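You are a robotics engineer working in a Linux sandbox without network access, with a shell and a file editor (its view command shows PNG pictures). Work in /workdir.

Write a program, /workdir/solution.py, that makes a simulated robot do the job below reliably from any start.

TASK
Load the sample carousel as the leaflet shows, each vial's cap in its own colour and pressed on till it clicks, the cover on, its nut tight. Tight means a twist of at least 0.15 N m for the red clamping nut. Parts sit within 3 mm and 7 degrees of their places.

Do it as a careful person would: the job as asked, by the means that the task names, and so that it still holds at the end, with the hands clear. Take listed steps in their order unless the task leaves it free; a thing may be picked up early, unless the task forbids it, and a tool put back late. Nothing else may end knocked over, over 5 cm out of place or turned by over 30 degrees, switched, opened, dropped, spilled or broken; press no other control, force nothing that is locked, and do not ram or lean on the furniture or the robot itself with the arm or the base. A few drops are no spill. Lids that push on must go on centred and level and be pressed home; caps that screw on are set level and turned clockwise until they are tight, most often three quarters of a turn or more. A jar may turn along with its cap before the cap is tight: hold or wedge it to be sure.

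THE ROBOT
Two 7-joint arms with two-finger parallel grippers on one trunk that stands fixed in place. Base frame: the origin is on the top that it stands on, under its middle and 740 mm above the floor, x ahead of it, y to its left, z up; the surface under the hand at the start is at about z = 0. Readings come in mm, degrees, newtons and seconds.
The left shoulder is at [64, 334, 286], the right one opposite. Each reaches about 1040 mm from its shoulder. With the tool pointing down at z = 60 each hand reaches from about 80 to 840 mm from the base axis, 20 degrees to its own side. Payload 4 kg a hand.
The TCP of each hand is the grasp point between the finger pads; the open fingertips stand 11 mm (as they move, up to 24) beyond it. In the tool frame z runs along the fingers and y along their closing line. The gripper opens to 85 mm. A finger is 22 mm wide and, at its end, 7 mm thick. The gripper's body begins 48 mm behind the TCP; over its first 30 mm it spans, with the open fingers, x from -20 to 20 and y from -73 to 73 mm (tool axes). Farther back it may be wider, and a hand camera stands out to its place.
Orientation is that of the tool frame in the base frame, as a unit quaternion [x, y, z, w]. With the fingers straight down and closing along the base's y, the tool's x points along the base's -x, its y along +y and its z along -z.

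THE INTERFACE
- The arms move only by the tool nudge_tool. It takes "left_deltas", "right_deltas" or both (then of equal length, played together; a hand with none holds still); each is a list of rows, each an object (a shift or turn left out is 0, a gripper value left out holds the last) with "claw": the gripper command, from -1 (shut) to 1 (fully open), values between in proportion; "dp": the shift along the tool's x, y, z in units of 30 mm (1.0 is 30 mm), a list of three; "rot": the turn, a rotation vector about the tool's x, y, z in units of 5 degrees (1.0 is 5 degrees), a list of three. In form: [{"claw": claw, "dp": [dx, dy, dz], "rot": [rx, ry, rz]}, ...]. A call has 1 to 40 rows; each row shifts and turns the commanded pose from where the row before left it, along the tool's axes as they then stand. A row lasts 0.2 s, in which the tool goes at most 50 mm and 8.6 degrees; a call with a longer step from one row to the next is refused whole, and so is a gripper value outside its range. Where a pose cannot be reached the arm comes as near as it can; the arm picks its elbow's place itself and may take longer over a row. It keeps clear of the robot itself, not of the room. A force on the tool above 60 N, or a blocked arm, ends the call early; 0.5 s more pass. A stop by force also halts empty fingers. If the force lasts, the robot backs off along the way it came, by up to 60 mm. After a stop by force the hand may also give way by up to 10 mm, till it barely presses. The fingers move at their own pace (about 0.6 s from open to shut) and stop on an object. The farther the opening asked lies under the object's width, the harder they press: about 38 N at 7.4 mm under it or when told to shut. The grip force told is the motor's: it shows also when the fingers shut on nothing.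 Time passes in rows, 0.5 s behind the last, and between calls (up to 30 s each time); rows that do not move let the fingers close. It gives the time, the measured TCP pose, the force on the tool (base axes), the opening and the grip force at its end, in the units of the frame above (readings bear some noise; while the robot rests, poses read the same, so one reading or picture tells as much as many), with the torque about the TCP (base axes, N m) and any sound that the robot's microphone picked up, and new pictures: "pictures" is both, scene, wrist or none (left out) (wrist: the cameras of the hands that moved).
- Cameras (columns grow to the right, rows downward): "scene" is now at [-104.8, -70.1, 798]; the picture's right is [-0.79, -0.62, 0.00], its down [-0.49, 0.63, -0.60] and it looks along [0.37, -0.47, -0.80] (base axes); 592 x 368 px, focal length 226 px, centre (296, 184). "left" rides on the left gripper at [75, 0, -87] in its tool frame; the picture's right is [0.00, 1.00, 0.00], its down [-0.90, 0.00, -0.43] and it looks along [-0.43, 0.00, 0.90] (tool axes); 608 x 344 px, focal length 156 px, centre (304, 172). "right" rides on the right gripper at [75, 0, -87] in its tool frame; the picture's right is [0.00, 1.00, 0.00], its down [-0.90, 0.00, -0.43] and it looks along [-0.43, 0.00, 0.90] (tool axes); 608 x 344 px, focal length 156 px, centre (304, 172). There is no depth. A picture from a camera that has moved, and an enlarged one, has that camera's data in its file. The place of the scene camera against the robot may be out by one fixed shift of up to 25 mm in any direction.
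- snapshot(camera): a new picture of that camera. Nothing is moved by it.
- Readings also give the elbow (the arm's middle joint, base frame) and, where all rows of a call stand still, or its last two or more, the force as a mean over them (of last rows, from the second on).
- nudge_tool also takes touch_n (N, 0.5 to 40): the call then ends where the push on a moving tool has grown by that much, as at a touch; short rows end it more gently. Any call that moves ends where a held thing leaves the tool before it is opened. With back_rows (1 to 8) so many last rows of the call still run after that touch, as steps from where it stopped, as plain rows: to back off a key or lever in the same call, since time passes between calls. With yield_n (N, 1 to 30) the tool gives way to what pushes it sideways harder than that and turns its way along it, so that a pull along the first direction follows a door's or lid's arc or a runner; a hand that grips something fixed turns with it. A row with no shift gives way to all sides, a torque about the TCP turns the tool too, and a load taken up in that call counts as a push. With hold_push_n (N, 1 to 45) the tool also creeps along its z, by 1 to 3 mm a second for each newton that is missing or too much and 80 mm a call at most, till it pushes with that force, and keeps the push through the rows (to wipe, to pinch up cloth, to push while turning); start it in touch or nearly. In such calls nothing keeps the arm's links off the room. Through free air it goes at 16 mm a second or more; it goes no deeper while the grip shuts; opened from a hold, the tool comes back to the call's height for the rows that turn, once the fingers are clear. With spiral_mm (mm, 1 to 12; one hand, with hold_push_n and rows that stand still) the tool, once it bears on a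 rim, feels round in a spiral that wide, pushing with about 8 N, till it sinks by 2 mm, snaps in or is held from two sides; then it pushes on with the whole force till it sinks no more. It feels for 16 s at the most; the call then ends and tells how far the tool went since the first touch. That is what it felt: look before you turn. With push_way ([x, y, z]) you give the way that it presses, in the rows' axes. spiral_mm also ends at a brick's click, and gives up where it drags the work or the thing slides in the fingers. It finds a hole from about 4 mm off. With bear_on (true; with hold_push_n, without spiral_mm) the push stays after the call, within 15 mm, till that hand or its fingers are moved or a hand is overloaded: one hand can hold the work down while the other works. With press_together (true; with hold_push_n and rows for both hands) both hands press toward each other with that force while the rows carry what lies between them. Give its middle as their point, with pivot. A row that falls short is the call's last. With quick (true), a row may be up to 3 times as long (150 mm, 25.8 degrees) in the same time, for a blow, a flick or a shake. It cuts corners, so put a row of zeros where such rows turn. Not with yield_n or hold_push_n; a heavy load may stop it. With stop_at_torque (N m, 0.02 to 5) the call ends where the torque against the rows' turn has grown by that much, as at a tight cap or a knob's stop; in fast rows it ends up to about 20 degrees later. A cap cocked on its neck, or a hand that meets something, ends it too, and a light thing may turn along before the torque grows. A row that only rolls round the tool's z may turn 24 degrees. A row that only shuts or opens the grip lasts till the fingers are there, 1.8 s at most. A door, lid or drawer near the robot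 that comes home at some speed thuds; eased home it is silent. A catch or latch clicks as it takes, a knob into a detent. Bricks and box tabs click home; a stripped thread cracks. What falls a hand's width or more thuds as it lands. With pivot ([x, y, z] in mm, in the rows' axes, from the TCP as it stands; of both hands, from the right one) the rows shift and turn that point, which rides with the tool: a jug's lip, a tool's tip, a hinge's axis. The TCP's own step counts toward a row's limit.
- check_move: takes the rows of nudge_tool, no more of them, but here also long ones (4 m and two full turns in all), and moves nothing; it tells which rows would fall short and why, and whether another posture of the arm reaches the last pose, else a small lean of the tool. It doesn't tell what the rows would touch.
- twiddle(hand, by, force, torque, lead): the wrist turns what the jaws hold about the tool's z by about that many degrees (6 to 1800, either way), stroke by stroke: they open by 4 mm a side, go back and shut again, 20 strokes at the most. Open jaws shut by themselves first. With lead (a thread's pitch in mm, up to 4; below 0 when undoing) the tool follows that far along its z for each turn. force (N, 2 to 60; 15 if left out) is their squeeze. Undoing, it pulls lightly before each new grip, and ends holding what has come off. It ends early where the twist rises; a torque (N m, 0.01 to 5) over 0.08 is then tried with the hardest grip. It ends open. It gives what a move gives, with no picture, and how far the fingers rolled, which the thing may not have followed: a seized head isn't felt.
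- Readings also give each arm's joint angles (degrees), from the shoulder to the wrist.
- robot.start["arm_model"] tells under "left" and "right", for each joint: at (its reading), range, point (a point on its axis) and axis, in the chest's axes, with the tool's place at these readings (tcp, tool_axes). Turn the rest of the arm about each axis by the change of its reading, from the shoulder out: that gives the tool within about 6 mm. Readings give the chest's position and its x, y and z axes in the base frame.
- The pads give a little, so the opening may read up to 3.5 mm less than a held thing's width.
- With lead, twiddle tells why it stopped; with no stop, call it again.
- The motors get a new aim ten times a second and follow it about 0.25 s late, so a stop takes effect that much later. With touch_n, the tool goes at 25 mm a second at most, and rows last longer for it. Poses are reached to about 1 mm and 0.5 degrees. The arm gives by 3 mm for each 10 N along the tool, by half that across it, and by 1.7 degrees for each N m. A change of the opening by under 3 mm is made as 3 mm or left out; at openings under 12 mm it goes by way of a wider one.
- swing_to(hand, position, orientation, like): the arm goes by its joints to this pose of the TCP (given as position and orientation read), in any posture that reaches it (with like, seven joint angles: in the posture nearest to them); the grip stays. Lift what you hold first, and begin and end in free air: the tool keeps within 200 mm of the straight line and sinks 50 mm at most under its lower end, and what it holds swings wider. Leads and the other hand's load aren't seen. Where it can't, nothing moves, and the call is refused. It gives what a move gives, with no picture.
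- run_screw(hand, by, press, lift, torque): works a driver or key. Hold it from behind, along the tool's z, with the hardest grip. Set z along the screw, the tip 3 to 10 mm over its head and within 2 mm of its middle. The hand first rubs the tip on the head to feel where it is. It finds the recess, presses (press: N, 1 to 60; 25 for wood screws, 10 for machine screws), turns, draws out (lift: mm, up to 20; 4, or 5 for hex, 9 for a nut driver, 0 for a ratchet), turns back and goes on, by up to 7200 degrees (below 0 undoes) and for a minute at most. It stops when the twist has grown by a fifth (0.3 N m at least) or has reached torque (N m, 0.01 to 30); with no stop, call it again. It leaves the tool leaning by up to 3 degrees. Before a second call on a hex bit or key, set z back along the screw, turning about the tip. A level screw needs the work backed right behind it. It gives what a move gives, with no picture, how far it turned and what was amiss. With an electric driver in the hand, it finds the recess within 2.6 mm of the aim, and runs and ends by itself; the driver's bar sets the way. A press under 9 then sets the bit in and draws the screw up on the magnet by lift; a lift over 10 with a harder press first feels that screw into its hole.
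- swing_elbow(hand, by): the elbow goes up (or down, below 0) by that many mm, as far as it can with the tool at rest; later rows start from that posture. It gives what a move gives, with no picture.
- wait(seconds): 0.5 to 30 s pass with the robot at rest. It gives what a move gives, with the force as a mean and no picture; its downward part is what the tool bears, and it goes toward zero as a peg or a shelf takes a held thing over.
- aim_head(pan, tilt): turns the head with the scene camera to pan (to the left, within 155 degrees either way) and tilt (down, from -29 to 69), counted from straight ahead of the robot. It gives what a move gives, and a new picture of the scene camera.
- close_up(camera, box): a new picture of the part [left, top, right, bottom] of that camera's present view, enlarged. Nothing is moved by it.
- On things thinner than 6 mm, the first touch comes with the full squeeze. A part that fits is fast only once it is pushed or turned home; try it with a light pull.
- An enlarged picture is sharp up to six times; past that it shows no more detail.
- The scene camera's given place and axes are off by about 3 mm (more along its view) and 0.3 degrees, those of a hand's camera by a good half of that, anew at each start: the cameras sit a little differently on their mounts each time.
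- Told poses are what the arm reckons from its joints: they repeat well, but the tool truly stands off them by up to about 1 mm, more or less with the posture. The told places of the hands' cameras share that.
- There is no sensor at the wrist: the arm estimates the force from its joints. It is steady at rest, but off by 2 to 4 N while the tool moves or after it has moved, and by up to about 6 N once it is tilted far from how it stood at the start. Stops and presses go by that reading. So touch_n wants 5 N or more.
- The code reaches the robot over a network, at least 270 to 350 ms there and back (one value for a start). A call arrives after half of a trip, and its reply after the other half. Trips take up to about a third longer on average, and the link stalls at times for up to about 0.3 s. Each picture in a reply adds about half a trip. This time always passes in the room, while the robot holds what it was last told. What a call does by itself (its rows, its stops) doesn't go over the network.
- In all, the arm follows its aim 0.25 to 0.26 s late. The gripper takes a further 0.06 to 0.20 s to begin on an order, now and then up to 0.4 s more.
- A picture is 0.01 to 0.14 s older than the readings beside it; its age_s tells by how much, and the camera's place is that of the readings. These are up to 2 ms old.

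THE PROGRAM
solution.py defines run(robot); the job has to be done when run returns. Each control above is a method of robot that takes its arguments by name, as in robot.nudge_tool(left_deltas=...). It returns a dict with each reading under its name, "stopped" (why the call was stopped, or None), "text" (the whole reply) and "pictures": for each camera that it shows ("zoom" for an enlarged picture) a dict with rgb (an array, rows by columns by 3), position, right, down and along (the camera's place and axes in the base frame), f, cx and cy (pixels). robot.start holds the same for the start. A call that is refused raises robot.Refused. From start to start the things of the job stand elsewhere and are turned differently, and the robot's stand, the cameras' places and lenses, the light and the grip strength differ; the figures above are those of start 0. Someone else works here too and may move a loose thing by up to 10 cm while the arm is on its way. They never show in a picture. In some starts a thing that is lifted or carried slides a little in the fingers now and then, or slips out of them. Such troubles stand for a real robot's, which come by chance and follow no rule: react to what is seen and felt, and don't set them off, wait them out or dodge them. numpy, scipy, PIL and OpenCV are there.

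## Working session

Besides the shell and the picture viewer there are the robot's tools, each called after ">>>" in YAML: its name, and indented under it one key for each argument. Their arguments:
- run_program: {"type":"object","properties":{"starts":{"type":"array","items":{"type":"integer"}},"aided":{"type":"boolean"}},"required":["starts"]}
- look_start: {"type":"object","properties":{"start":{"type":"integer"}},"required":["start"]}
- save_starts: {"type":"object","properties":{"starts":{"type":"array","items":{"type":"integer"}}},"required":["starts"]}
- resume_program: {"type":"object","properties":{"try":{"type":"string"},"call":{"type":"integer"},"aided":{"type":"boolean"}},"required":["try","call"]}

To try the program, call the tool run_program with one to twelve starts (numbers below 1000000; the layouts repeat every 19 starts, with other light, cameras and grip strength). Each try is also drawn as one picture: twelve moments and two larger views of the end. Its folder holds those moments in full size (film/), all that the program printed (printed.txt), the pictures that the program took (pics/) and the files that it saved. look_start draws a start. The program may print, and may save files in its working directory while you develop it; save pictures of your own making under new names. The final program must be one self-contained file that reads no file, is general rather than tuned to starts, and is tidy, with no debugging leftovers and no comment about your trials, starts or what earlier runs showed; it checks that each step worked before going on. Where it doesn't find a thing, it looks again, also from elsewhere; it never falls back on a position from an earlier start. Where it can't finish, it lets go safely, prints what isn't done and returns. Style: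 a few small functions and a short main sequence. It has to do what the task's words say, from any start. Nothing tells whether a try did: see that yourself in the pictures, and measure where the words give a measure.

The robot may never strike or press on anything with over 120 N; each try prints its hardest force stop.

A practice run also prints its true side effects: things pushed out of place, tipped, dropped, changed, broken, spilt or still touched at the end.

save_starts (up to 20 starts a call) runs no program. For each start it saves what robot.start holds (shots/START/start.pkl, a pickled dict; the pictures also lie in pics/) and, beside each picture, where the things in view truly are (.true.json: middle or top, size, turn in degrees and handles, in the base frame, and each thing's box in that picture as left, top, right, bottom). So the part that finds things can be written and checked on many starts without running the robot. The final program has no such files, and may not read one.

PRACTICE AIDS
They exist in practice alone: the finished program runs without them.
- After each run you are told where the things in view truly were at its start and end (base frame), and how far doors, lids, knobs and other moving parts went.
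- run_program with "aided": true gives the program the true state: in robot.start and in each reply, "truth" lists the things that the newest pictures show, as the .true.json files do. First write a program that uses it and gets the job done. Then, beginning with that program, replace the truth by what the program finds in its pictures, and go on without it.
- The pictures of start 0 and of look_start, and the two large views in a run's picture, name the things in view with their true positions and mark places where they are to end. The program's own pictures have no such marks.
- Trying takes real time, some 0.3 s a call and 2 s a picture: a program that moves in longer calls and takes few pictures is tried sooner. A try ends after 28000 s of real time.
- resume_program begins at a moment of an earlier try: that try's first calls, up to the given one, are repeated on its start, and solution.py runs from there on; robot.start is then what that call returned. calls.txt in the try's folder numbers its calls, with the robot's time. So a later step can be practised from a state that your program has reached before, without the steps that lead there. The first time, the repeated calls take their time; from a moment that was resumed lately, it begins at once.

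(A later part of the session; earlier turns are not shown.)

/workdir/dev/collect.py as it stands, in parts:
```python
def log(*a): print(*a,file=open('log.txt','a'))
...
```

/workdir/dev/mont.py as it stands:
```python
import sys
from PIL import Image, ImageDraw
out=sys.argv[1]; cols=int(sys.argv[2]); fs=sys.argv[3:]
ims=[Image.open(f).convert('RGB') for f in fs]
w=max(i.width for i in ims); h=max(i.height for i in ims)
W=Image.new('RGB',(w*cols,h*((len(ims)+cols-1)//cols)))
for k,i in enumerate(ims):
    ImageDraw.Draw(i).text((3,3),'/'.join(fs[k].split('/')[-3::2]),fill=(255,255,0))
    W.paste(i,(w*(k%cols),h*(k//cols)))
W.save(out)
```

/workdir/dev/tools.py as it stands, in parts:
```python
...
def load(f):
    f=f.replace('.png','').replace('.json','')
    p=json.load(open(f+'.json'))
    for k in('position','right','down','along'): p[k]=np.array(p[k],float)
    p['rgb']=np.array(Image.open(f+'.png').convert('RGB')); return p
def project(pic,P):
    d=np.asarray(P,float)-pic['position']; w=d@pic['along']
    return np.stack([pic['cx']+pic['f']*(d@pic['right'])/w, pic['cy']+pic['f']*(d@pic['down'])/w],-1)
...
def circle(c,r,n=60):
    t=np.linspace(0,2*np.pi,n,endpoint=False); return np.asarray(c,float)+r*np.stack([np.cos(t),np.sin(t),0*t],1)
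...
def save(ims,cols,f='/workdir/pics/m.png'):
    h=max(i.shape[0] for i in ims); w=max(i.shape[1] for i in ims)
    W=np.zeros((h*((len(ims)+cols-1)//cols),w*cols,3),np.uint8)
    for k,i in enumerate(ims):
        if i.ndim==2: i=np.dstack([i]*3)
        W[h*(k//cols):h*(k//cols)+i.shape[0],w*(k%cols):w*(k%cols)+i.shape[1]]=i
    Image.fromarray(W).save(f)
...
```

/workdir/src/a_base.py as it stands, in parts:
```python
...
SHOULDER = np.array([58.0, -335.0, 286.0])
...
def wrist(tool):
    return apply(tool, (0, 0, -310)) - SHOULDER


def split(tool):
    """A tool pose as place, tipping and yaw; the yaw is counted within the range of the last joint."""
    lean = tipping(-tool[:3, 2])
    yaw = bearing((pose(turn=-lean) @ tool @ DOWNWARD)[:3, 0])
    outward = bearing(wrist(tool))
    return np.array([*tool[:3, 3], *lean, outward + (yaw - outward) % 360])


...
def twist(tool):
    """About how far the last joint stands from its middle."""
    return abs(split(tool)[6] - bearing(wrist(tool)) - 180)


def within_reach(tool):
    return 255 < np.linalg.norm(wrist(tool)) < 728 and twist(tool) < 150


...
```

```bash
cd /workdir; d=$(ls -d runs/*start19 | tail -1); cat $d/log.txt | cut -c1-200; python3 dev/mont.py pics/m.png 3 $(ls $d/pics/*zoom.png | tail -15)
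```

```text
mv True [ 420. -560.  300.  135.] [-0.4  -0.3  -0.7  -0.21  0.09  0.    0.08] None [-24.  17.  12.  88.  -3.  75.  -9.]
(344, 608, 3)
mv True [ 543. -618.  170.   12.] [-0.14 -0.73 -0.1  -0.24  0.09  0.   -0.28] None [ -12.   44.   37.   74.  -26.   70. -119.]
mv True [ 496. -587.  170.  102.] [-0.47 -0.24  0.5  -0.16 -0.02  0.   -0.11] None [-21.  34.  16.  87. -10.  61. -39.]
mv True [ 465. -634.  170.  192.] [-0.16  0.53  0.2  -0.01  0.11  0.    0.17] None [-41.  34.  -7.  86.   4.  60.  45.]
mv True [ 512. -665.  170.  282.] [-0.13  0.04  0.6   0.02 -0.16  0.    0.05] None [-52.  44. -30.  72.  22.  69. 124.]
mv True [ 512. -665.  270.  282.] [-0.3  -0.37  0.35 -0.06 -0.21  0.   -0.12] None [-51.  40. -31.  61.  19.  84. 126.]
mv True [ 438. -628.  243.  225.] [-0.26  0.17  0.6  -0.04  0.11  0.   -0.08] None [-50.  28. -18.  84.   9.  70.  75.]
mv True [ 169. -522.  243.  135.] [-0.16  0.4  -0.2  -0.04 -0.11  0.   -0.28] None [-60.  -8.   1. 126.  -0.  61.  16.]
mv False [ 150. -325.  243.  195.] [ 2.650e+00 -2.475e+01  2.000e-01 -1.100e-01 -1.000e-02  0.000e+00
 -7.550e+00] None [ -6. -29.   3. 138.   2.  71.  16.]
mv True [ 438. -253.  243.  135.] [ 0.14  1.1   0.1  -0.11  0.04  0.   -0.03] None [ -1.  16. -16. 102.   5.  64. -62.]
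mv True [ 610. -705.  200.  145.] [ 0.2  -0.1  -1.2   0.36  0.29  0.    0.03] None [-38.  44.  -9.  64.   8.  58.  -5.]
mv True [ 550. -795.  200.  235.] [ 0.1   0.2  -1.5   0.25  0.17  0.   -0.11] None [-58.  48. -31.  61.  24.  62.  85.]
mv True [ 504. -626.  200.  135.] [ 0.2   0.3  -0.1   0.17 -0.19  0.   -0.03] None [-38.  36.  -8.  77.   5.  68. -15.]
mv True [ 377. -419.  120.  165.] [ 0.    0.4  -1.1  -0.13 -0.1   0.   -0.07] None [-30.  21. -18. 123.  11.  37. -11.]
mv True [ 377. -419.  170.  165.] [ 0.2   0.2  -0.4  -0.16 -0.33  0.   -0.07] None [-32.  15. -20. 119.   7.  47.  -7.]
mv True [ 351. -285.  120.  190.] [-1.   -0.3  -1.    0.11  0.01  0.    0.19] None [-14.  19. -27. 129.  14.  35. -14.]
mv True [ 351. -285.  170.  190.] [ 0.    0.3  -0.2   0.03 -0.34  0.    0.19] None [-17.  12. -30. 124.   8.  45.  -8.]
mv True [ 374. -484.  120.  155.] [-0.3  -0.6  -0.2  -0.06  0.25  0.   -0.05] None [-37.  23. -14. 120.   9.  39.  -8.]
mv True [ 374. -484.  170.  155.] [-0.3  -0.3  -0.2  -0.22  0.05  0.    0.06] None [-38.  17. -15. 116.   6.  48.  -5.]
mv True [ 259. -481.  120.  144.] [-0.2   0.3  -0.5   0.14  0.07  0.   -0.01] None [-45.  12.  -9. 136.   3.  32.  -2.]
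mv True [ 259. -481.  170.  144.] [ 0.2   0.1   1.   -0.18 -0.18  0.    0.1 ] None [-46.   4.  -9. 132.   1.  44.   0.]
mv True [ 327. -346.  120.  178.] [-0.1   0.9   0.    0.24  0.34  0.   -0.18] None [-26.  16. -26. 133.  12.  34. -12.]
mv True [ 327. -346.  170.  178.] [-0.1  -0.1  -0.5  -0.01 -0.23  0.   -0.18] None [-30.   8. -29. 128.   6.  44.  -5.]
```

```bash
cd /workdir; python3 - <<'E'
s=open('src/a_base.py').read()
s=s.replace("return 255 < np.linalg.norm(wrist(tool)) < 728 and twist(tool) < 150","off_column = np.linalg.norm(tool[:2, 3] - SHOULDER[:2]) > 105 + tool[2, 3] / 4\n    return off_column and 255 < np.linalg.norm(wrist(tool)) < 728 and twist(tool) < 150")
open('src/a_base.py','w').write(s)
E
cat src/a_base.py dev/collect.py > solution.py
```

```text
(no output)
```

>>> run_program:
  starts: [22,24,25,26,29,30,32,34,35,37]
  aided: true

```text
start 22: the program ran to its end; ended at 65 s after 41 calls; force stops 0; side effects: none; picture: runs/017_start22/film.png
truly, at the start (base frame, mm): sample carousel middle [483.0, -564.0, 50.0], turned -145.0 degrees; white vial middle [342.0, -384.0, 30.0], turned -45.0 degrees; blue vial middle [224.0, -352.0, 24.0], turned -158.0 degrees; blue vial middle [373.0, -415.0, 30.0], turned -45.0 degrees; orange vial middle [261.0, -249.0, 24.0], turned 76.0 degrees; green vial middle [436.0, -414.0, 30.0], turned -45.0 degrees; orange vial middle [374.0, -351.0, 30.0], turned -45.0 degrees; orange vial middle [356.0, -502.0, 30.0], turned -178.0 degrees; carousel cover middle [622.0, -712.0, 23.0], turned 125.0 degrees; white snap cap middle [339.0, -449.0, 12.0], turned 135.0 degrees; blue snap cap middle [203.0, -401.0, 6.0], turned 99.0 degrees; blue snap cap middle [308.0, -418.0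, 12.0], turned 135.0 degrees; orange snap cap middle [295.0, -517.0, 6.0], turned -82.0 degrees; green snap cap middle [276.0, -449.0, 12.0], turned 135.0 degrees; orange snap cap middle [276.0, -387.0, 12.0], turned 135.0 degrees; orange snap cap middle [261.0, -319.0, 6.0], turned 63.0 degrees
truly, at the end (base frame, mm): sample carousel middle [483.0, -564.0, 50.0], turned -145.0 degrees; white vial middle [342.0, -384.0, 30.0], turned -45.0 degrees; blue vial middle [224.0, -352.0, 24.0], turned -158.0 degrees; blue vial middle [373.0, -415.0, 30.0], turned -45.0 degrees; orange vial middle [261.0, -249.0, 24.0], turned 76.0 degrees; green vial middle [436.0, -414.0, 30.0], turned -45.0 degrees; orange vial middle [374.0, -351.0, 30.0], turned -45.0 degrees; orange vial middle [356.0, -502.0, 30.0], turned -178.0 degrees; carousel cover middle [622.0, -712.0, 23.0], turned 125.0 degrees; white snap cap middle [339.0, -449.0, 12.0], turned 135.0 degrees; blue snap cap middle [203.0, -401.0, 6.0], turned 99.0 degrees; blue snap cap middle [308.0, -418.0, 12.0], turned 135.0 degrees; orange snap cap middle [295.0, -517.0, 6.0], turned -82.0 degrees; green snap cap middle [276.0, -449.0, 12.0], turned 135.0 degrees; orange snap cap middle [276.0, -387.0, 12.0], turned 135.0 degrees; orange snap cap middle [261.0, -319.0, 6.0], turned 63.0 degrees

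start 24: the program ran to its end; ended at 66 s after 44 calls; force stops 0; side effects: none; picture: runs/017_start24/film.png
truly, at the start (base frame, mm): sample carousel middle [512.0, -629.0, 50.0], turned 36.0 degrees; white vial middle [255.0, -406.0, 24.0], turned 54.0 degrees; blue vial middle [378.0, -356.0, 30.0], turned -45.0 degrees; blue vial middle [408.0, -450.0, 30.0], turned -45.0 degrees; orange vial middle [346.0, -388.0, 30.0], turned -45.0 degrees; green vial middle [516.0, -410.0, 11.0], turned -48.0 degrees; orange vial middle [302.0, -359.0, 24.0], turned -38.0 degrees; orange vial middle [441.0, -418.0, 30.0], turned -45.0 degrees; carousel cover middle [670.0, -761.0, 23.0], turned 124.0 degrees; white snap cap middle [374.0, -484.0, 12.0], turned 135.0 degrees; blue snap cap middle [256.0, -467.0, 10.0], turned 105.0 degrees; blue snap cap middle [356.0, -294.0, 6.0], turned 87.0 degrees; orange snap cap middle [343.0, -515.0, 12.0], turned 135.0 degrees; green snap cap middle [365.0, -559.0, 12.0], turned 73.0 degrees; orange snap cap middle [312.0, -422.0, 12.0], turned 135.0 degrees; orange snap cap middle [405.0, -515.0, 12.0], turned 135.0 degrees
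truly, at the end (base frame, mm): sample carousel middle [512.0, -629.0, 50.0], turned 36.0 degrees; white vial middle [255.0, -406.0, 24.0], turned 54.0 degrees; blue vial middle [378.0, -356.0, 30.0], turned -45.0 degrees; blue vial middle [408.0, -450.0, 30.0], turned -45.0 degrees; orange vial middle [346.0, -388.0, 30.0], turned -45.0 degrees; green vial middle [516.0, -410.0, 11.0], turned -48.0 degrees; orange vial middle [302.0, -359.0, 24.0], turned -38.0 degrees; orange vial middle [441.0, -418.0, 30.0], turned -45.0 degrees; carousel cover middle [670.0, -761.0, 23.0], turned 124.0 degrees; white snap cap middle [374.0, -484.0, 12.0], turned 135.0 degrees; blue snap cap middle [256.0, -467.0, 10.0], turned 105.0 degrees; blue snap cap middle [356.0, -294.0, 6.0], turned 87.0 degrees; orange snap cap middle [343.0, -515.0, 12.0], turned 135.0 degrees; green snap cap middle [365.0, -559.0, 12.0], turned 73.0 degrees; orange snap cap middle [312.0, -422.0, 12.0], turned 135.0 degrees; orange snap cap middle [405.0, -515.0, 12.0], turned 135.0 degrees

start 25: the program ran to its end; ended at 70 s after 47 calls; force stops 0; side effects: none; picture: runs/017_start25/film.png
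truly, at the start (base frame, mm): sample carousel middle [513.0, -617.0, 50.0], turned -143.0 degrees; white vial middle [377.0, -419.0, 30.0], turned -45.0 degrees; blue vial middle [378.0, -356.0, 30.0], turned -45.0 degrees; blue vial middle [408.0, -450.0, 30.0], turned -45.0 degrees; orange vial middle [346.0, -388.0, 30.0], turned -45.0 degrees; green vial middle [510.0, -404.0, 11.0], turned 139.0 degrees; orange vial middle [409.0, -387.0, 30.0], turned -45.0 degrees; orange vial middle [282.0, -369.0, 24.0], turned 135.0 degrees; carousel cover middle [686.0, -756.0, 23.0], turned 125.0 degrees; white snap cap middle [350.0, -495.0, 12.0], turned 46.0 degrees; blue snap cap middle [298.0, -526.0, 6.0], turned -144.0 degrees; blue snap cap middle [313.0, -326.0, 6.0], turned 94.0 degrees; orange snap cap middle [380.0, -558.0, 12.0], turned -93.0 degrees; green snap cap middle [247.0, -476.0, 6.0], turned 4.0 degrees; orange snap cap middle [312.0, -422.0, 12.0], turned 135.0 degrees; orange snap cap middle [241.0, -408.0, 6.0], turned 7.0 degrees
truly, at the end (base frame, mm): sample carousel middle [513.0, -617.0, 50.0], turned -143.0 degrees; white vial middle [377.0, -419.0, 30.0], turned -45.0 degrees; blue vial middle [378.0, -356.0, 30.0], turned -45.0 degrees; blue vial middle [408.0, -450.0, 30.0], turned -45.0 degrees; orange vial middle [346.0, -388.0, 30.0], turned -45.0 degrees; green vial middle [510.0, -404.0, 11.0], turned 139.0 degrees; orange vial middle [409.0, -387.0, 30.0], turned -45.0 degrees; orange vial middle [282.0, -369.0, 24.0], turned 135.0 degrees; carousel cover middle [686.0, -756.0, 23.0], turned 125.0 degrees; white snap cap middle [350.0, -495.0, 12.0], turned 46.0 degrees; blue snap cap middle [298.0, -526.0, 6.0], turned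 -144.0 degrees; blue snap cap middle [313.0, -326.0, 6.0], turned 94.0 degrees; orange snap cap middle [380.0, -558.0, 12.0], turned -93.0 degrees; green snap cap middle [247.0, -476.0, 6.0], turned 4.0 degrees; orange snap cap middle [312.0, -422.0, 12.0], turned 135.0 degrees; orange snap cap middle [241.0, -408.0, 6.0], turned 7.0 degrees

start 26: the program ran to its end; ended at 70 s after 47 calls; force stops 0; side effects: none; picture: runs/017_start26/film.png
truly, at the start (base frame, mm): sample carousel middle [531.0, -600.0, 50.0], turned -47.0 degrees; white vial middle [377.0, -419.0, 30.0], turned -45.0 degrees; blue vial middle [378.0, -356.0, 30.0], turned -45.0 degrees; blue vial middle [408.0, -450.0, 30.0], turned -45.0 degrees; orange vial middle [354.0, -319.0, 24.0], turned 104.0 degrees; green vial middle [472.0, -449.0, 30.0], turned -45.0 degrees; orange vial middle [275.0, -371.0, 24.0], turned 81.0 degrees; orange vial middle [441.0, -418.0, 30.0], turned -45.0 degrees; carousel cover middle [679.0, -739.0, 23.0], turned 146.0 degrees; white snap cap middle [374.0, -484.0, 12.0], turned 135.0 degrees; blue snap cap middle [374.0, -596.0, 6.0], turned -106.0 degrees; blue snap cap middle [343.0, -453.0, 12.0], turned 135.0 degrees; orange snap cap middle [343.0, -515.0, 12.0], turned 135.0 degrees; green snap cap middle [253.0, -443.0, 10.0], turned 1.0 degrees; orange snap cap middle [312.0, -422.0, 12.0], turned 135.0 degrees; orange snap cap middle [405.0, -515.0, 12.0], turned 135.0 degrees
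truly, at the end (base frame, mm): sample carousel middle [531.0, -600.0, 50.0], turned -47.0 degrees; white vial middle [377.0, -419.0, 30.0], turned -45.0 degrees; blue vial middle [378.0, -356.0, 30.0], turned -45.0 degrees; blue vial middle [408.0, -450.0, 30.0], turned -45.0 degrees; orange vial middle [354.0, -319.0, 24.0], turned 104.0 degrees; green vial middle [472.0, -449.0, 30.0], turned -45.0 degrees; orange vial middle [275.0, -371.0, 24.0], turned 81.0 degrees; orange vial middle [441.0, -418.0, 30.0], turned -45.0 degrees; carousel cover middle [679.0, -739.0, 23.0], turned 146.0 degrees; white snap cap middle [374.0, -484.0, 12.0], turned 135.0 degrees; blue snap cap middle [374.0, -596.0, 6.0], turned -106.0 degrees; blue snap cap middle [343.0, -453.0, 12.0], turned 135.0 degrees; orange snap cap middle [343.0, -515.0, 12.0], turned 135.0 degrees; green snap cap middle [253.0, -443.0, 10.0], turned 1.0 degrees; orange snap cap middle [312.0, -422.0, 12.0], turned 135.0 degrees; orange snap cap middle [405.0, -515.0, 12.0], turned 135.0 degrees

start 29: the program ran to its end; ended at 70 s after 41 calls; force stops 0; side effects: none; picture: runs/017_start29/film.png
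truly, at the start (base frame, mm): sample carousel middle [489.0, -503.0, 50.0], turned -114.0 degrees; white vial middle [282.0, -215.0, 24.0], turned 90.0 degrees; blue vial middle [299.0, -302.0, 30.0], turned -44.0 degrees; blue vial middle [330.0, -396.0, 30.0], turned -44.0 degrees; orange vial middle [267.0, -335.0, 30.0], turned -44.0 degrees; green vial middle [394.0, -394.0, 30.0], turned -44.0 degrees; orange vial middle [331.0, -332.0, 30.0], turned -44.0 degrees; orange vial middle [362.0, -363.0, 30.0], turned -44.0 degrees; carousel cover middle [627.0, -668.0, 23.0], turned 141.0 degrees; white snap cap middle [297.0, -430.0, 12.0], turned 136.0 degrees; blue snap cap middle [203.0, -400.0, 12.0], turned 136.0 degrees; blue snap cap middle [190.0, -346.0, 6.0], turned 47.0 degrees; orange snap cap middle [307.0, -525.0, 9.0], turned 158.0 degrees; green snap cap middle [163.0, -377.0, 6.0], turned 45.0 degrees; orange snap cap middle [246.0, -250.0, 6.0], turned 46.0 degrees; orange snap cap middle [328.0, -461.0, 12.0], turned 136.0 degrees
truly, at the end (base frame, mm): sample carousel middle [489.0, -503.0, 50.0], turned -114.0 degrees; white vial middle [282.0, -215.0, 24.0], turned 90.0 degrees; blue vial middle [299.0, -302.0, 30.0], turned -44.0 degrees; blue vial middle [330.0, -396.0, 30.0], turned -44.0 degrees; orange vial middle [267.0, -335.0, 30.0], turned -44.0 degrees; green vial middle [394.0, -394.0, 30.0], turned -44.0 degrees; orange vial middle [331.0, -332.0, 30.0], turned -44.0 degrees; orange vial middle [362.0, -363.0, 30.0], turned -44.0 degrees; carousel cover middle [627.0, -668.0, 23.0], turned 141.0 degrees; white snap cap middle [297.0, -430.0, 12.0], turned 136.0 degrees; blue snap cap middle [203.0, -400.0, 12.0],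 turned 136.0 degrees; blue snap cap middle [190.0, -346.0, 6.0], turned 47.0 degrees; orange snap cap middle [307.0, -525.0, 9.0], turned 158.0 degrees; green snap cap middle [163.0, -377.0, 6.0], turned 45.0 degrees; orange snap cap middle [246.0, -250.0, 6.0], turned 46.0 degrees; orange snap cap middle [328.0, -461.0, 12.0], turned 136.0 degrees

start 30: the program ran to its end; ended at 74 s after 47 calls; force stops 0; side effects: none; picture: runs/017_start30/film.png
truly, at the start (base frame, mm): sample carousel middle [465.0, -665.0, 50.0], turned -125.0 degrees; white vial middle [377.0, -419.0, 30.0], turned -45.0 degrees; blue vial middle [425.0, -317.0, 11.0], turned 138.0 degrees; blue vial middle [408.0, -450.0, 30.0], turned -45.0 degrees; orange vial middle [345.0, -309.0, 24.0], turned 117.0 degrees; green vial middle [472.0, -449.0, 30.0], turned -45.0 degrees; orange vial middle [307.0, -333.0, 24.0], turned 126.0 degrees; orange vial middle [441.0, -418.0, 30.0], turned -45.0 degrees; carousel cover middle [663.0, -762.0, 23.0], turned 143.0 degrees; white snap cap middle [374.0, -484.0, 12.0], turned 135.0 degrees; blue snap cap middle [281.0, -453.0, 12.0], turned 135.0 degrees; blue snap cap middle [343.0, -453.0, 12.0], turned 135.0 degrees; orange snap cap middle [357.0, -552.0, 12.0], turned -132.0 degrees; green snap cap middle [302.0, -511.0, 11.0], turned 95.0 degrees; orange snap cap middle [291.0, -404.0, 11.0], turned -84.0 degrees; orange snap cap middle [405.0, -516.0, 12.0], turned 135.0 degrees
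truly, at the end (base frame, mm): sample carousel middle [465.0, -665.0, 50.0], turned -125.0 degrees; white vial middle [377.0, -419.0, 30.0], turned -45.0 degrees; blue vial middle [425.0, -317.0, 11.0], turned 138.0 degrees; blue vial middle [408.0, -450.0, 30.0], turned -45.0 degrees; orange vial middle [345.0, -309.0, 24.0], turned 117.0 degrees; green vial middle [472.0, -449.0, 30.0], turned -45.0 degrees; orange vial middle [307.0, -333.0, 24.0], turned 126.0 degrees; orange vial middle [441.0, -418.0, 30.0], turned -45.0 degrees; carousel cover middle [663.0, -762.0, 23.0], turned 143.0 degrees; white snap cap middle [374.0, -484.0, 12.0], turned 135.0 degrees; blue snap cap middle [281.0, -453.0, 12.0], turned 135.0 degrees; blue snap cap middle [343.0, -453.0, 12.0], turned 135.0 degrees; orange snap cap middle [357.0, -552.0, 12.0], turned -132.0 degrees; green snap cap middle [302.0, -511.0, 11.0], turned 95.0 degrees; orange snap cap middle [291.0, -404.0, 11.0], turned -84.0 degrees; orange snap cap middle [405.0, -516.0, 12.0], turned 135.0 degrees

start 32: the program ran to its end; ended at 71 s after 47 calls; force stops 0; side effects: none; picture: runs/017_start32/film.png
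truly, at the start (base frame, mm): sample carousel middle [502.0, -623.0, 50.0], turned -51.0 degrees; white vial middle [377.0, -419.0, 30.0], turned -45.0 degrees; blue vial middle [295.0, -361.0, 24.0], turned 176.0 degrees; blue vial middle [414.0, -502.0, 27.0], turned 97.0 degrees; orange vial middle [346.0, -388.0, 30.0], turned -45.0 degrees; green vial middle [471.0, -449.0, 30.0], turned -45.0 degrees; orange vial middle [412.0, -307.0, 11.0], turned 132.0 degrees; orange vial middle [441.0, -418.0, 30.0], turned -45.0 degrees; carousel cover middle [648.0, -771.0, 23.0], turned 141.0 degrees; white snap cap middle [374.0, -484.0, 12.0], turned 135.0 degrees; blue snap cap middle [244.0, -446.0, 9.0], turned -22.0 degrees; blue snap cap middle [344.0, -331.0, 6.0], turned 45.0 degrees; orange snap cap middle [378.0, -579.0, 10.0], turned 14.0 degrees; green snap cap middle [312.0, -484.0, 12.0], turned 135.0 degrees; orange snap cap middle [312.0, -422.0, 12.0], turned 135.0 degrees; orange snap cap middle [250.0, -391.0, 6.0], turned 125.0 degrees
truly, at the end (base frame, mm): sample carousel middle [502.0, -623.0, 50.0], turned -51.0 degrees; white vial middle [377.0, -419.0, 30.0], turned -45.0 degrees; blue vial middle [295.0, -361.0, 24.0], turned 176.0 degrees; blue vial middle [414.0, -502.0, 27.0], turned 97.0 degrees; orange vial middle [346.0, -388.0, 30.0], turned -45.0 degrees; green vial middle [471.0, -449.0, 30.0], turned -45.0 degrees; orange vial middle [412.0, -307.0, 11.0], turned 132.0 degrees; orange vial middle [441.0, -418.0, 30.0], turned -45.0 degrees; carousel cover middle [648.0, -771.0, 23.0], turned 141.0 degrees; white snap cap middle [374.0, -484.0, 12.0], turned 135.0 degrees; blue snap cap middle [244.0, -446.0, 9.0], turned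 -22.0 degrees; blue snap cap middle [344.0, -331.0, 6.0], turned 45.0 degrees; orange snap cap middle [378.0, -579.0, 10.0], turned 14.0 degrees; green snap cap middle [312.0, -484.0, 12.0], turned 135.0 degrees; orange snap cap middle [312.0, -422.0, 12.0], turned 135.0 degrees; orange snap cap middle [250.0, -391.0, 6.0], turned 125.0 degrees

start 34: the program ran to its end; ended at 74 s after 47 calls; force stops 0; side effects: none; picture: runs/017_start34/film.png
truly, at the start (base frame, mm): sample carousel middle [506.0, -622.0, 50.0], turned -48.0 degrees; white vial middle [377.0, -419.0, 30.0], turned -45.0 degrees; blue vial middle [290.0, -376.0, 11.0], turned 38.0 degrees; blue vial middle [408.0, -450.0, 30.0], turned -45.0 degrees; orange vial middle [305.0, -461.0, 30.0], turned -170.0 degrees; green vial middle [472.0, -449.0, 30.0], turned -45.0 degrees; orange vial middle [358.0, -308.0, 24.0], turned 36.0 degrees; orange vial middle [441.0, -418.0, 30.0], turned -45.0 degrees; carousel cover middle [637.0, -782.0, 23.0], turned 139.0 degrees; white snap cap middle [374.0, -484.0, 12.0], turned 135.0 degrees; blue snap cap middle [252.0, -470.0, 9.0], turned 83.0 degrees; blue snap cap middle [332.0, -340.0, 6.0], turned -134.0 degrees; orange snap cap middle [322.0, -532.0, 11.0], turned 114.0 degrees; green snap cap middle [382.0, -580.0, 9.0], turned 13.0 degrees; orange snap cap middle [439.0, -482.0, 13.0], turned -124.0 degrees; orange snap cap middle [405.0, -515.0, 12.0], turned 135.0 degrees
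truly, at the end (base frame, mm): sample carousel middle [506.0, -622.0, 50.0], turned -48.0 degrees; white vial middle [377.0, -419.0, 30.0], turned -45.0 degrees; blue vial middle [290.0, -376.0, 11.0], turned 38.0 degrees; blue vial middle [408.0, -450.0, 30.0], turned -45.0 degrees; orange vial middle [305.0, -461.0, 30.0], turned -170.0 degrees; green vial middle [472.0, -449.0, 30.0], turned -45.0 degrees; orange vial middle [358.0, -308.0, 24.0], turned 36.0 degrees; orange vial middle [441.0, -418.0, 30.0], turned -45.0 degrees; carousel cover middle [637.0, -782.0, 23.0], turned 139.0 degrees; white snap cap middle [374.0, -484.0, 12.0], turned 135.0 degrees; blue snap cap middle [252.0, -470.0, 9.0], turned 83.0 degrees; blue snap cap middle [332.0, -340.0, 6.0], turned -134.0 degrees; orange snap cap middle [322.0, -532.0, 11.0], turned 114.0 degrees; green snap cap middle [382.0, -580.0, 9.0], turned 13.0 degrees; orange snap cap middle [439.0, -482.0, 13.0], turned -124.0 degrees; orange snap cap middle [405.0, -515.0, 12.0], turned 135.0 degrees

start 35: the program ran to its end; ended at 71 s after 47 calls; force stops 0; side effects: none; picture: runs/017_start35/film.png
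truly, at the start (base frame, mm): sample carousel middle [479.0, -639.0, 50.0], turned 134.0 degrees; white vial middle [378.0, -423.0, 30.0], turned -44.0 degrees; blue vial middle [378.0, -359.0, 30.0], turned -44.0 degrees; blue vial middle [410.0, -453.0, 30.0], turned -44.0 degrees; orange vial middle [247.0, -393.0, 24.0], turned 92.0 degrees; green vial middle [473.0, -450.0, 30.0], turned -44.0 degrees; orange vial middle [410.0, -389.0, 30.0], turned -44.0 degrees; orange vial middle [337.0, -314.0, 24.0], turned 95.0 degrees; carousel cover middle [679.0, -719.0, 23.0], turned 142.0 degrees; white snap cap middle [377.0, -488.0, 12.0], turned 136.0 degrees; blue snap cap middle [283.0, -459.0, 12.0], turned 136.0 degrees; blue snap cap middle [345.0, -457.0, 12.0], turned 136.0 degrees; orange snap cap middle [358.0, -541.0, 12.0], turned 151.0 degrees; green snap cap middle [314.0, -489.0, 12.0], turned 136.0 degrees; orange snap cap middle [313.0, -427.0, 12.0], turned 136.0 degrees; orange snap cap middle [292.0, -366.0, 6.0], turned 68.0 degrees
truly, at the end (base frame, mm): sample carousel middle [479.0, -639.0, 50.0], turned 134.0 degrees; white vial middle [378.0, -423.0, 30.0], turned -44.0 degrees; blue vial middle [378.0, -359.0, 30.0], turned -44.0 degrees; blue vial middle [410.0, -453.0, 30.0], turned -44.0 degrees; orange vial middle [247.0, -393.0, 24.0], turned 92.0 degrees; green vial middle [473.0, -450.0, 30.0], turned -44.0 degrees; orange vial middle [410.0, -389.0, 30.0], turned -44.0 degrees; orange vial middle [337.0, -314.0, 24.0], turned 95.0 degrees; carousel cover middle [679.0, -719.0, 23.0], turned 142.0 degrees; white snap cap middle [377.0, -488.0, 12.0], turned 136.0 degrees; blue snap cap middle [283.0, -459.0, 12.0],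 turned 136.0 degrees; blue snap cap middle [345.0, -457.0, 12.0], turned 136.0 degrees; orange snap cap middle [358.0, -541.0, 12.0], turned 151.0 degrees; green snap cap middle [314.0, -489.0, 12.0], turned 136.0 degrees; orange snap cap middle [313.0, -427.0, 12.0], turned 136.0 degrees; orange snap cap middle [292.0, -366.0, 6.0], turned 68.0 degrees

start 37: the program ran to its end; ended at 74 s after 47 calls; force stops 0; side effects: none; picture: runs/017_start37/film.png
truly, at the start (base frame, mm): sample carousel middle [471.0, -695.0, 50.0], turned -40.0 degrees; white vial middle [377.0, -490.0, 30.0], turned -45.0 degrees; blue vial middle [378.0, -426.0, 30.0], turned -45.0 degrees; blue vial middle [346.0, -364.0, 24.0], turned 164.0 degrees; orange vial middle [330.0, -541.0, 30.0], turned -9.0 degrees; green vial middle [472.0, -520.0, 30.0], turned -45.0 degrees; orange vial middle [409.0, -458.0, 30.0], turned -45.0 degrees; orange vial middle [441.0, -489.0, 30.0], turned -45.0 degrees; carousel cover middle [630.0, -826.0, 23.0], turned 115.0 degrees; white snap cap middle [280.0, -428.0, 6.0], turned 93.0 degrees; blue snap cap middle [281.0, -524.0, 12.0], turned 135.0 degrees; blue snap cap middle [247.0, -481.0, 6.0], turned -162.0 degrees; orange snap cap middle [303.0, -586.0, 10.0], turned 113.0 degrees; green snap cap middle [423.0, -419.0, 6.0], turned 43.0 degrees; orange snap cap middle [312.0, -493.0, 12.0], turned 135.0 degrees; orange snap cap middle [405.0, -586.0, 12.0], turned 135.0 degrees
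truly, at the end (base frame, mm): sample carousel middle [471.0, -695.0, 50.0], turned -40.0 degrees; white vial middle [377.0, -490.0, 30.0], turned -45.0 degrees; blue vial middle [378.0, -426.0, 30.0], turned -45.0 degrees; blue vial middle [346.0, -364.0, 24.0], turned 164.0 degrees; orange vial middle [330.0, -541.0, 30.0], turned -9.0 degrees; green vial middle [472.0, -520.0, 30.0], turned -45.0 degrees; orange vial middle [409.0, -458.0, 30.0], turned -45.0 degrees; orange vial middle [441.0, -489.0, 30.0], turned -45.0 degrees; carousel cover middle [630.0, -826.0, 23.0], turned 115.0 degrees; white snap cap middle [280.0, -428.0, 6.0], turned 93.0 degrees; blue snap cap middle [281.0, -524.0, 12.0], turned 135.0 degrees; blue snap cap middle [247.0, -481.0, 6.0], turned -162.0 degrees; orange snap cap middle [303.0, -586.0, 10.0], turned 113.0 degrees; green snap cap middle [423.0, -419.0, 6.0], turned 43.0 degrees; orange snap cap middle [312.0, -493.0, 12.0], turned 135.0 degrees; orange snap cap middle [405.0, -586.0, 12.0], turned 135.0 degrees
```

```bash
cd /workdir; grep -h -E "False|none" runs/017*/log.txt | cut -c1-200; cat > /tmp/a.py <<'E'
import sys,pickle; sys.path.insert(0,'dev')
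from tools import *
D=pickle.load(open('runs/017_start32/data.pkl','rb'))
save([p['rgb'] for k in('survey','cover','hover') for p in D[k]]+[D['wide'][0]['rgb']],3)
E
python3 /tmp/a.py
```

```text
mv False [ 215. -215.  243.   75.] [ -50.93 -133.88   -1.     -0.23    0.28    0.     39.91] None [-36. -28. -13. 137.  -6.  70. -38.]
mv False [ 532. -652.  200.  145.] [1.4  2.1  1.4  0.05 0.02 0.   0.14] None [-56.  36. -36.  86.  28.  51. -23.]
mv False [ 483. -564.  200.  135.] [-0.5  -2.   -1.5  -0.19 -0.17  0.   -0.03] None [-51.  34. -35.  88.  21.  65. -33.]
mv False [ 580. -701.  200.  145.] [-20.    68.5    7.5    1.02   1.7    0.    -1.25] None [-175.  -61.  -90.   80.  -70.   85.   40.]
mv False [ 520. -791.  200.  235.] [ 40.4  158.     7.6    1.23   1.59   0.   -90.16] None [-176.  -61.  -90.   80.  -70.   85.   42.]
mv False [ 512. -629.  200.  135.] [ 47.7   -3.3    7.7   -7.4  -10.78   0.     9.73] None [-175.  -61.  -89.   80.  -71.   86.   42.]
mv False [ 596. -696.  200.  145.] [-23.3   66.2    6.     1.19   1.76   0.    -0.99] None [-176.  -60.  -91.   78.  -69.   85.   38.]
mv False [ 536. -786.  200.  235.] [ 36.2  155.4    6.2    1.01   1.67   0.   -90.27] None [-175.  -62.  -88.   78.  -71.   87.   40.]
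mv False [ 513. -617.  200.  135.] [ 57.   -12.5    7.6   -7.34 -10.2    0.     9.73] None [-175.  -61.  -90.   78.  -70.   86.   39.]
mv False [ 589. -679.  200.  145.] [-15.3   48.2    4.7    0.93   1.36   0.    -1.14] None [-175.  -62.  -90.   78.  -71.   86.   39.]
mv False [ 529. -769.  200.  235.] [ 45.2  137.3    5.4    0.74   1.37   0.   -89.68] None [-175.  -62.  -90.   78.  -71.   86.   40.]
mv False [ 531. -600.  200.  135.] [ 37.8  -24.1    5.1   -6.77  -9.39   0.     9.19] None [-175.  -62.  -89.   78.  -70.   88.   39.]
none -135
mv False [ 573. -702.  200.  145.] [-16.9   68.6    6.6    1.14   2.03   0.    -1.21] None [-175.  -61.  -90.   80.  -69.   86.   41.]
mv False [ 513. -792.  200.  235.] [ 41.6  156.9    5.8    0.91   1.78   0.   -89.32] None [-175.  -62.  -87.   81.  -72.   87.   44.]
mv False [ 465. -665.  200.  135.] [ 89.5   30.     5.9   -7.59 -10.51   0.    10.57] None [-175.  -62.  -87.   81.  -72.   87.   44.]
mv False [ 558. -711.  200.  145.] [-18.5   75.6    7.2    1.36   1.96   0.    -1.21] None [-175.  -62.  -86.   83.  -72.   88.   44.]
mv False [ 498. -801.  200.  235.] [ 41.4  165.4    7.1    1.5    1.9    0.   -90.85] None [-176.  -62.  -86.   83.  -72.   88.   45.]
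mv False [ 502. -623.  200.  135.] [ 36.7  -12.1    7.1   -7.1  -10.37   0.     9.15] None [-175.  -62.  -86.   83.  -72.   88.   45.]
mv False [ 547. -722.  200.  145.] [-17.9   86.2    9.4    1.46   2.2    0.    -2.05] None [-175.  -59.  -88.   84.  -68.   86.   44.]
mv False [ 487. -812.  200.  235.] [ 42.5  176.     7.5    1.65   2.09   0.   -91.1 ] None [-175.  -59.  -89.   84.  -68.   85.   45.]
mv False [ 506. -622.  200.  135.] [ 23.1  -12.8    8.    -6.82  -9.72   0.     8.57] None [-175.  -61.  -87.   84.  -70.   87.   45.]
mv False [ 589. -659.  200.  145.] [-9.5  25.9   2.6   0.53  0.99  0.   -0.41] None [-175.  -63.  -89.   78.  -72.   86.   39.]
mv False [ 529. -749.  200.  235.] [ 50.3  116.2    2.9    0.35   0.39   0.   -89.35] None [-175.  -62.  -89.   78.  -72.   85.   41.]
mv False [ 479. -639.  200.  135.] [ 97.8    6.3    3.6   -8.26 -11.16   0.    10.65] None [-175.  -62.  -89.   78.  -72.   86.   40.]
mv False [ 540. -766.  200.  145.] [-28.3  132.2   13.2    2.21   3.54   0.    -2.74] None [-175.  -59.  -87.   85.  -68.   88.   45.]
mv False [ 480. -856.  200.  235.] [ 31.6  221.6   13.4    2.37   3.33   0.   -91.65] None [-176.  -60.  -85.   86.  -69.   89.   47.]
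mv False [ 471. -695.  200.  135.] [40.6  60.6  13.3  -6.23 -8.94  0.    8.35] None [-176.  -60.  -85.   86.  -69.   89.   47.]
mv False [ 303. -586.  120.  134.] [ 1.    2.   24.8  -0.63  0.27  0.   -0.1 ] None [-175.  -53.  -88.  117.  -55.   75.   62.]
```

View /workdir/pics/m.png

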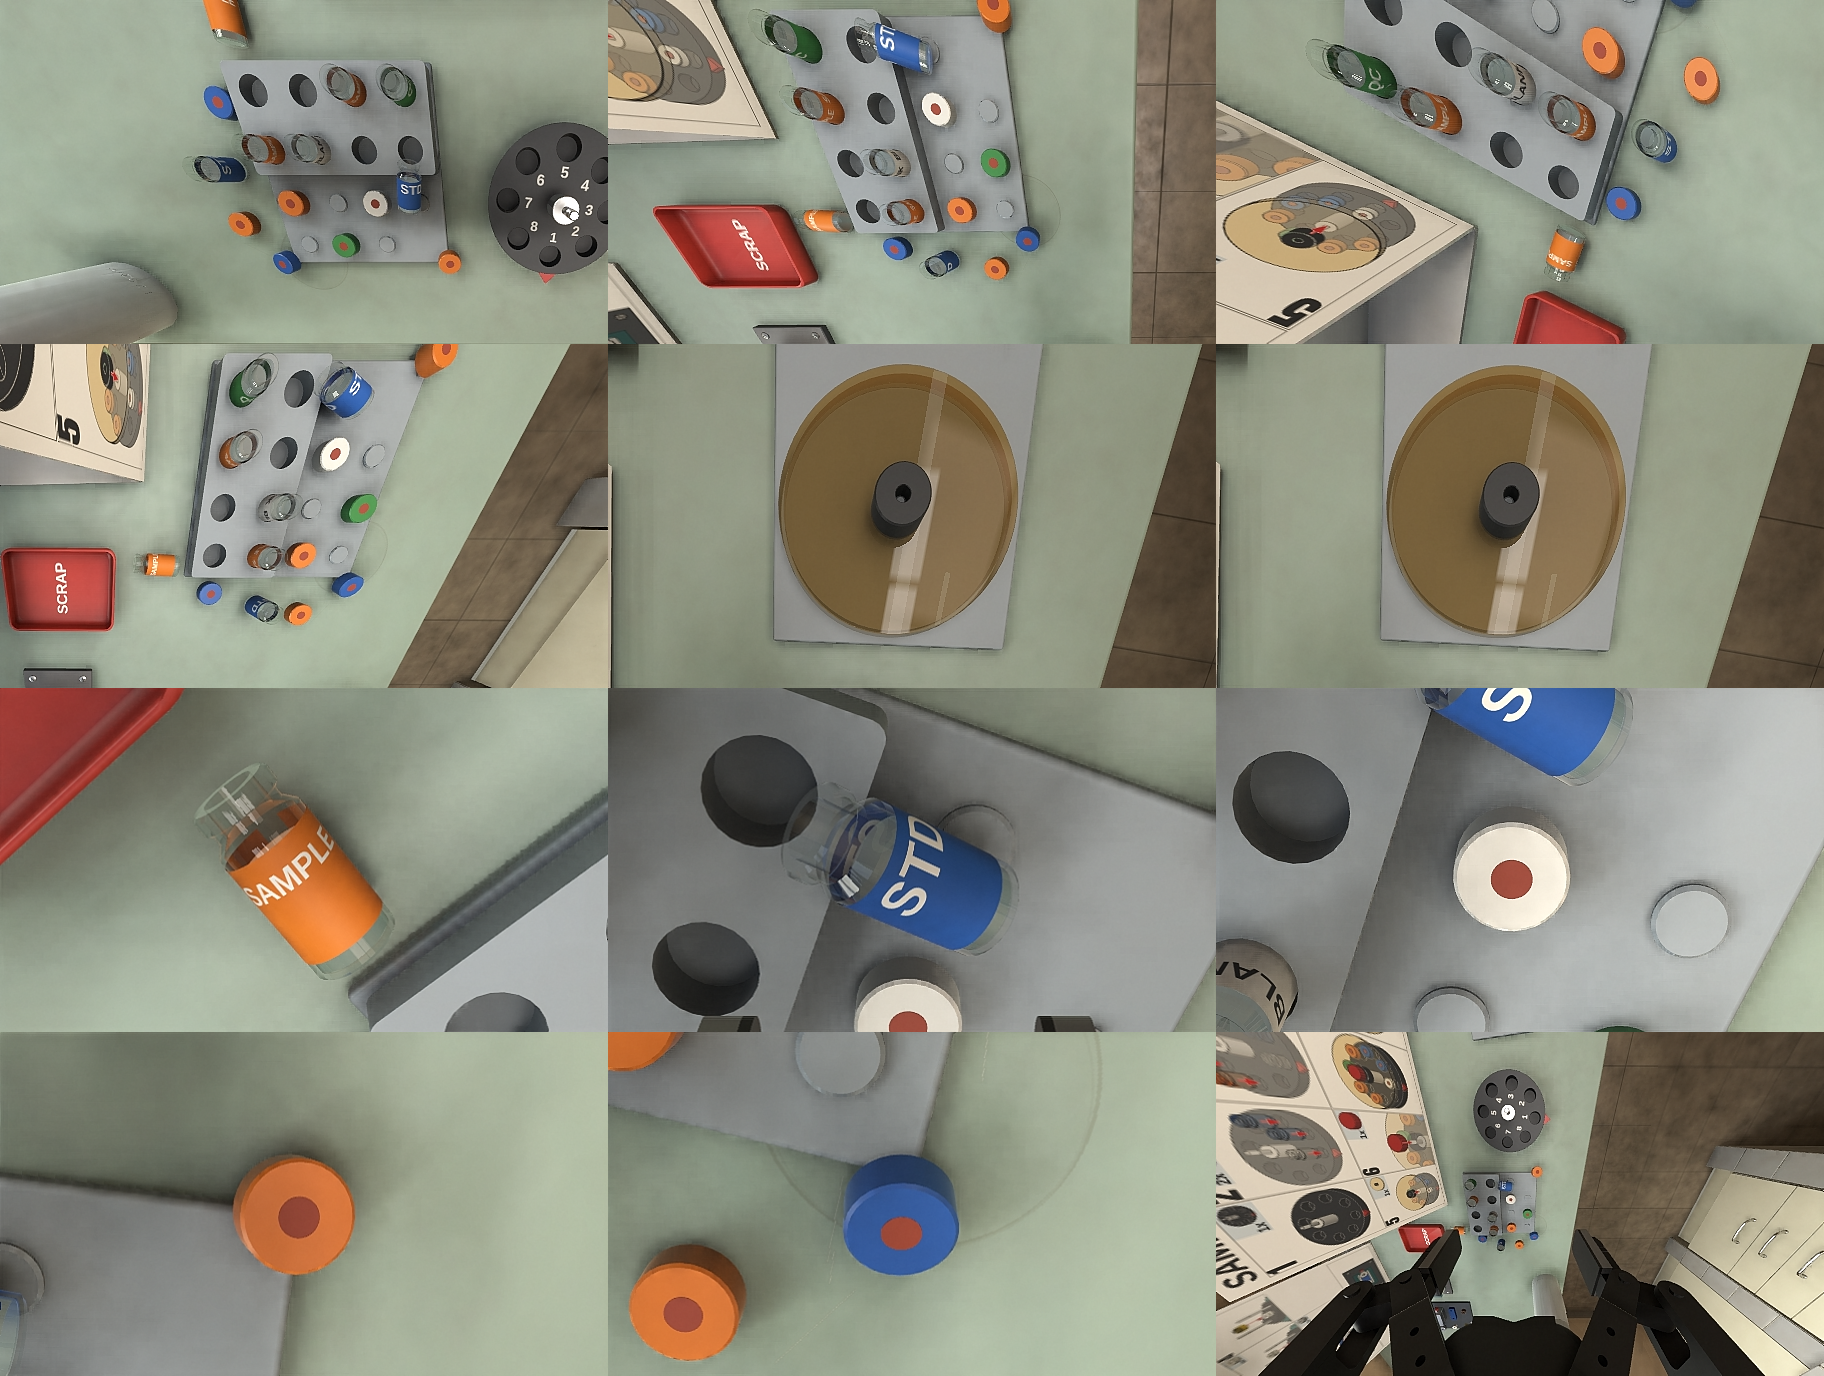

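```bash
cd /workdir
cat > dev/data.py <<'E'
import pickle,glob,numpy as np
def datasets():
    return {int(f.split('start')[1].split('/')[0]):pickle.load(open(f,'rb')) for f in sorted(glob.glob('/workdir/runs/01[67]_*/data.pkl'))}
def things(D): 
    return [t for t in D['truth']]
E
cat > /tmp/a.py <<'E'
import sys,pickle; sys.path.insert(0,'dev')
from tools import *
from data import *
import collections
W=np.full((900,900,3),255,np.uint8); W2=np.full((900,900,3),255,np.uint8)
S=collections.defaultdict(list)
for s,D in datasets().items():
    tabs=[]
    for p in D['survey']+D['hover']+D['car']:
        for k in('position','right','down','along'): p[k]=np.array(p[k],float)
        L=np.log(p['rgb'].astype(float)+4); a=L[...,0]-L[...,1]; b=L[...,2]-L[...,1]
        m=(a<-.02)&(b<-.02)&(a>-.3)&(b>-.35)&(L[...,1]>4.3)
        p['tab']=np.median(L[m],0) if m.sum()>500 else None
    tab=np.median([p['tab'] for p in D['survey']],0)
    print(s,np.round(np.exp(tab)),[tuple(np.round((p['tab']-p['tab'][1])[[0,2]],2).tolist()) for p in D['survey']+D['car'][:2]+D['hover'][:2] if p['tab'] is not None])
    for p in D['survey']:
        L=cv2.GaussianBlur(np.log(p['rgb'].astype(float)+4),(0,0),.7)-tab
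        def samp(P,name):
            for u,v in project(p,P):
                if 2<u<605 and 2<v<341: S[name].append(L[int(v),int(u)])
        for t in D['truth']:
            c=np.array(t['centre'])
            if t['tilt']>3: continue
            if 'cap' in t['name']: samp(circle(c+[0,0,6],8.5,8),t['name']); samp(c[None]+[0,0,6],'dot')
            if 'vial' in t['name']:
                d=p['position']-c; az=np.arctan2(d[1],d[0])
                if np.hypot(*d[:2])/d[2]>.5: samp(c+np.array([[11*np.cos(az+k),11*np.sin(az+k),z] for k in(-.6,0,.6) for z in (-4,-1)]),t['name'])
            if t['name']=='white vial' and c[2]>28: samp(c+np.array([[16,0,-10],[0,16,-10]])*[1.4,1.4,1],'tray')
            if 'sample' in t['name']: samp(circle([c[0],c[1],24],30,8),'car'); samp(circle([c[0],c[1],0],110,16),'table')
for n,v in sorted(S.items()):
    v=np.array(v); ch=np.stack([v[:,0]-v[:,1],v[:,2]-v[:,1],v.mean(1)],1)
    print(f'{n:16}',len(v),*[np.round(np.percentile(ch[:,k],[8,25,50,75,92]),2) for k in range(3)])
E
python3 /tmp/a.py
```

```text
19 [152. 158. 146.] [(-0.04, -0.07), (-0.03, -0.07), (-0.04, -0.08), (-0.04, -0.08), (-0.03, -0.1), (-0.03, -0.09), (-0.05, -0.05), (-0.04, -0.07)]
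22 [179. 190. 176.] [(-0.06, -0.08), (-0.06, -0.08), (-0.07, -0.07), (-0.05, -0.09), (-0.05, -0.08), (-0.05, -0.08), (-0.04, -0.02), (-0.05, -0.09)]
24 [133. 145. 138.] [(-0.09, -0.04), (-0.09, -0.05), (-0.09, -0.04), (-0.09, -0.06), (-0.08, -0.05), (-0.09, -0.05), (-0.09, -0.04), (-0.08, -0.06)]
25 [178. 192. 178.] [(-0.08, -0.08), (-0.09, -0.07), (-0.08, -0.08), (-0.08, -0.08), (-0.07, -0.07), (-0.08, -0.08), (-0.08, -0.08), (-0.07, -0.03)]
26 [ 98. 109. 100.] [(-0.11, -0.09), (-0.11, -0.09), (-0.1, -0.07), (-0.1, -0.09), (-0.09, -0.08), (-0.09, -0.08), (-0.09, -0.04), (-0.11, -0.07)]
29 [139. 155. 138.] [(-0.11, -0.12), (-0.11, -0.11), (-0.1, -0.11), (-0.1, -0.12), (-0.09, -0.13), (-0.1, -0.11), (-0.1, -0.1)]
30 [161. 173. 159.] [(-0.07, -0.08), (-0.07, -0.08), (-0.07, -0.08), (-0.07, -0.09), (-0.05, -0.09), (-0.05, -0.09), (-0.06, -0.06), (-0.08, -0.08)]
32 [159. 169. 149.] [(-0.06, -0.13), (-0.07, -0.12), (-0.06, -0.12), (-0.07, -0.13), (-0.05, -0.13), (-0.05, -0.14), (-0.06, -0.11), (-0.05, -0.12)]
34 [149. 160. 149.] [(-0.07, -0.07), (-0.07, -0.07), (-0.07, -0.07), (-0.07, -0.07), (-0.06, -0.06), (-0.06, -0.07), (-0.07, -0.07), (-0.09, -0.05)]
35 [141. 154. 140.] [(-0.09, -0.1), (-0.09, -0.1), (-0.09, -0.1), (-0.09, -0.1), (-0.07, -0.1), (-0.09, -0.11), (-0.07, -0.05), (-0.09, -0.09)]
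37 [154. 170. 156.] [(-0.11, -0.08), (-0.11, -0.08), (-0.1, -0.08), (-0.09, -0.09), (-0.08, -0.1), (-0.08, -0.11), (-0.06, -0.03), (-0.11, -0.08)]
blue snap cap    548 [-0.38 -0.33 -0.27 -0.2  -0.08] [0.43 0.53 0.57 0.6  0.63] [-0.54 -0.43 -0.37 -0.3  -0.21]
blue vial        312 [-0.41 -0.35 -0.28 -0.08  0.02] [0.22 0.35 0.53 0.6  0.64] [-1.4  -1.26 -1.11 -0.81 -0.36]
car              88 [0.07 0.08 0.09 0.1  0.11] [0.07 0.08 0.09 0.1  0.12] [-0.83 -0.74 -0.66 -0.4   0.03]
dot              228 [0.34 0.65 0.73 0.75 0.77] [-0.34 -0.16 -0.09 -0.01  0.21] [-0.63 -0.5  -0.44 -0.38 -0.3 ]
green snap cap   216 [-0.54 -0.5  -0.46 -0.37 -0.23] [-0.47 -0.45 -0.41 -0.35 -0.26] [-0.6  -0.54 -0.46 -0.38 -0.29]
green vial       120 [-0.6  -0.56 -0.52 -0.3  -0.08] [-0.51 -0.46 -0.41 -0.22 -0.01] [-1.41 -1.3  -1.16 -0.95 -0.4 ]
orange snap cap  778 [0.52 0.59 0.62 0.65 0.68] [-0.64 -0.58 -0.51 -0.44 -0.33] [-0.44 -0.32 -0.23 -0.18 -0.11]
orange vial      516 [0.35 0.49 0.62 0.67 0.71] [-0.7  -0.6  -0.47 -0.28 -0.13] [-1.25 -1.11 -0.96 -0.73 -0.45]
table            165 [-0.    0.    0.01  0.02  0.03] [-0.03 -0.01 -0.    0.    0.02] [-0.39 -0.12 -0.05 -0.    0.03]
tray             69 [0.03 0.03 0.04 0.05 0.05] [0.1  0.11 0.12 0.13 0.13] [-0.3  -0.1  -0.05 -0.01  0.06]
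white snap cap   280 [0.08 0.09 0.1  0.11 0.13] [0.03 0.04 0.05 0.06 0.08] [0.03 0.19 0.34 0.39 0.43]
white vial       233 [0.05 0.07 0.1  0.12 0.14] [-0.    0.03  0.05  0.08  0.1 ] [-0.8  -0.68 -0.45 -0.35 -0.18]
```

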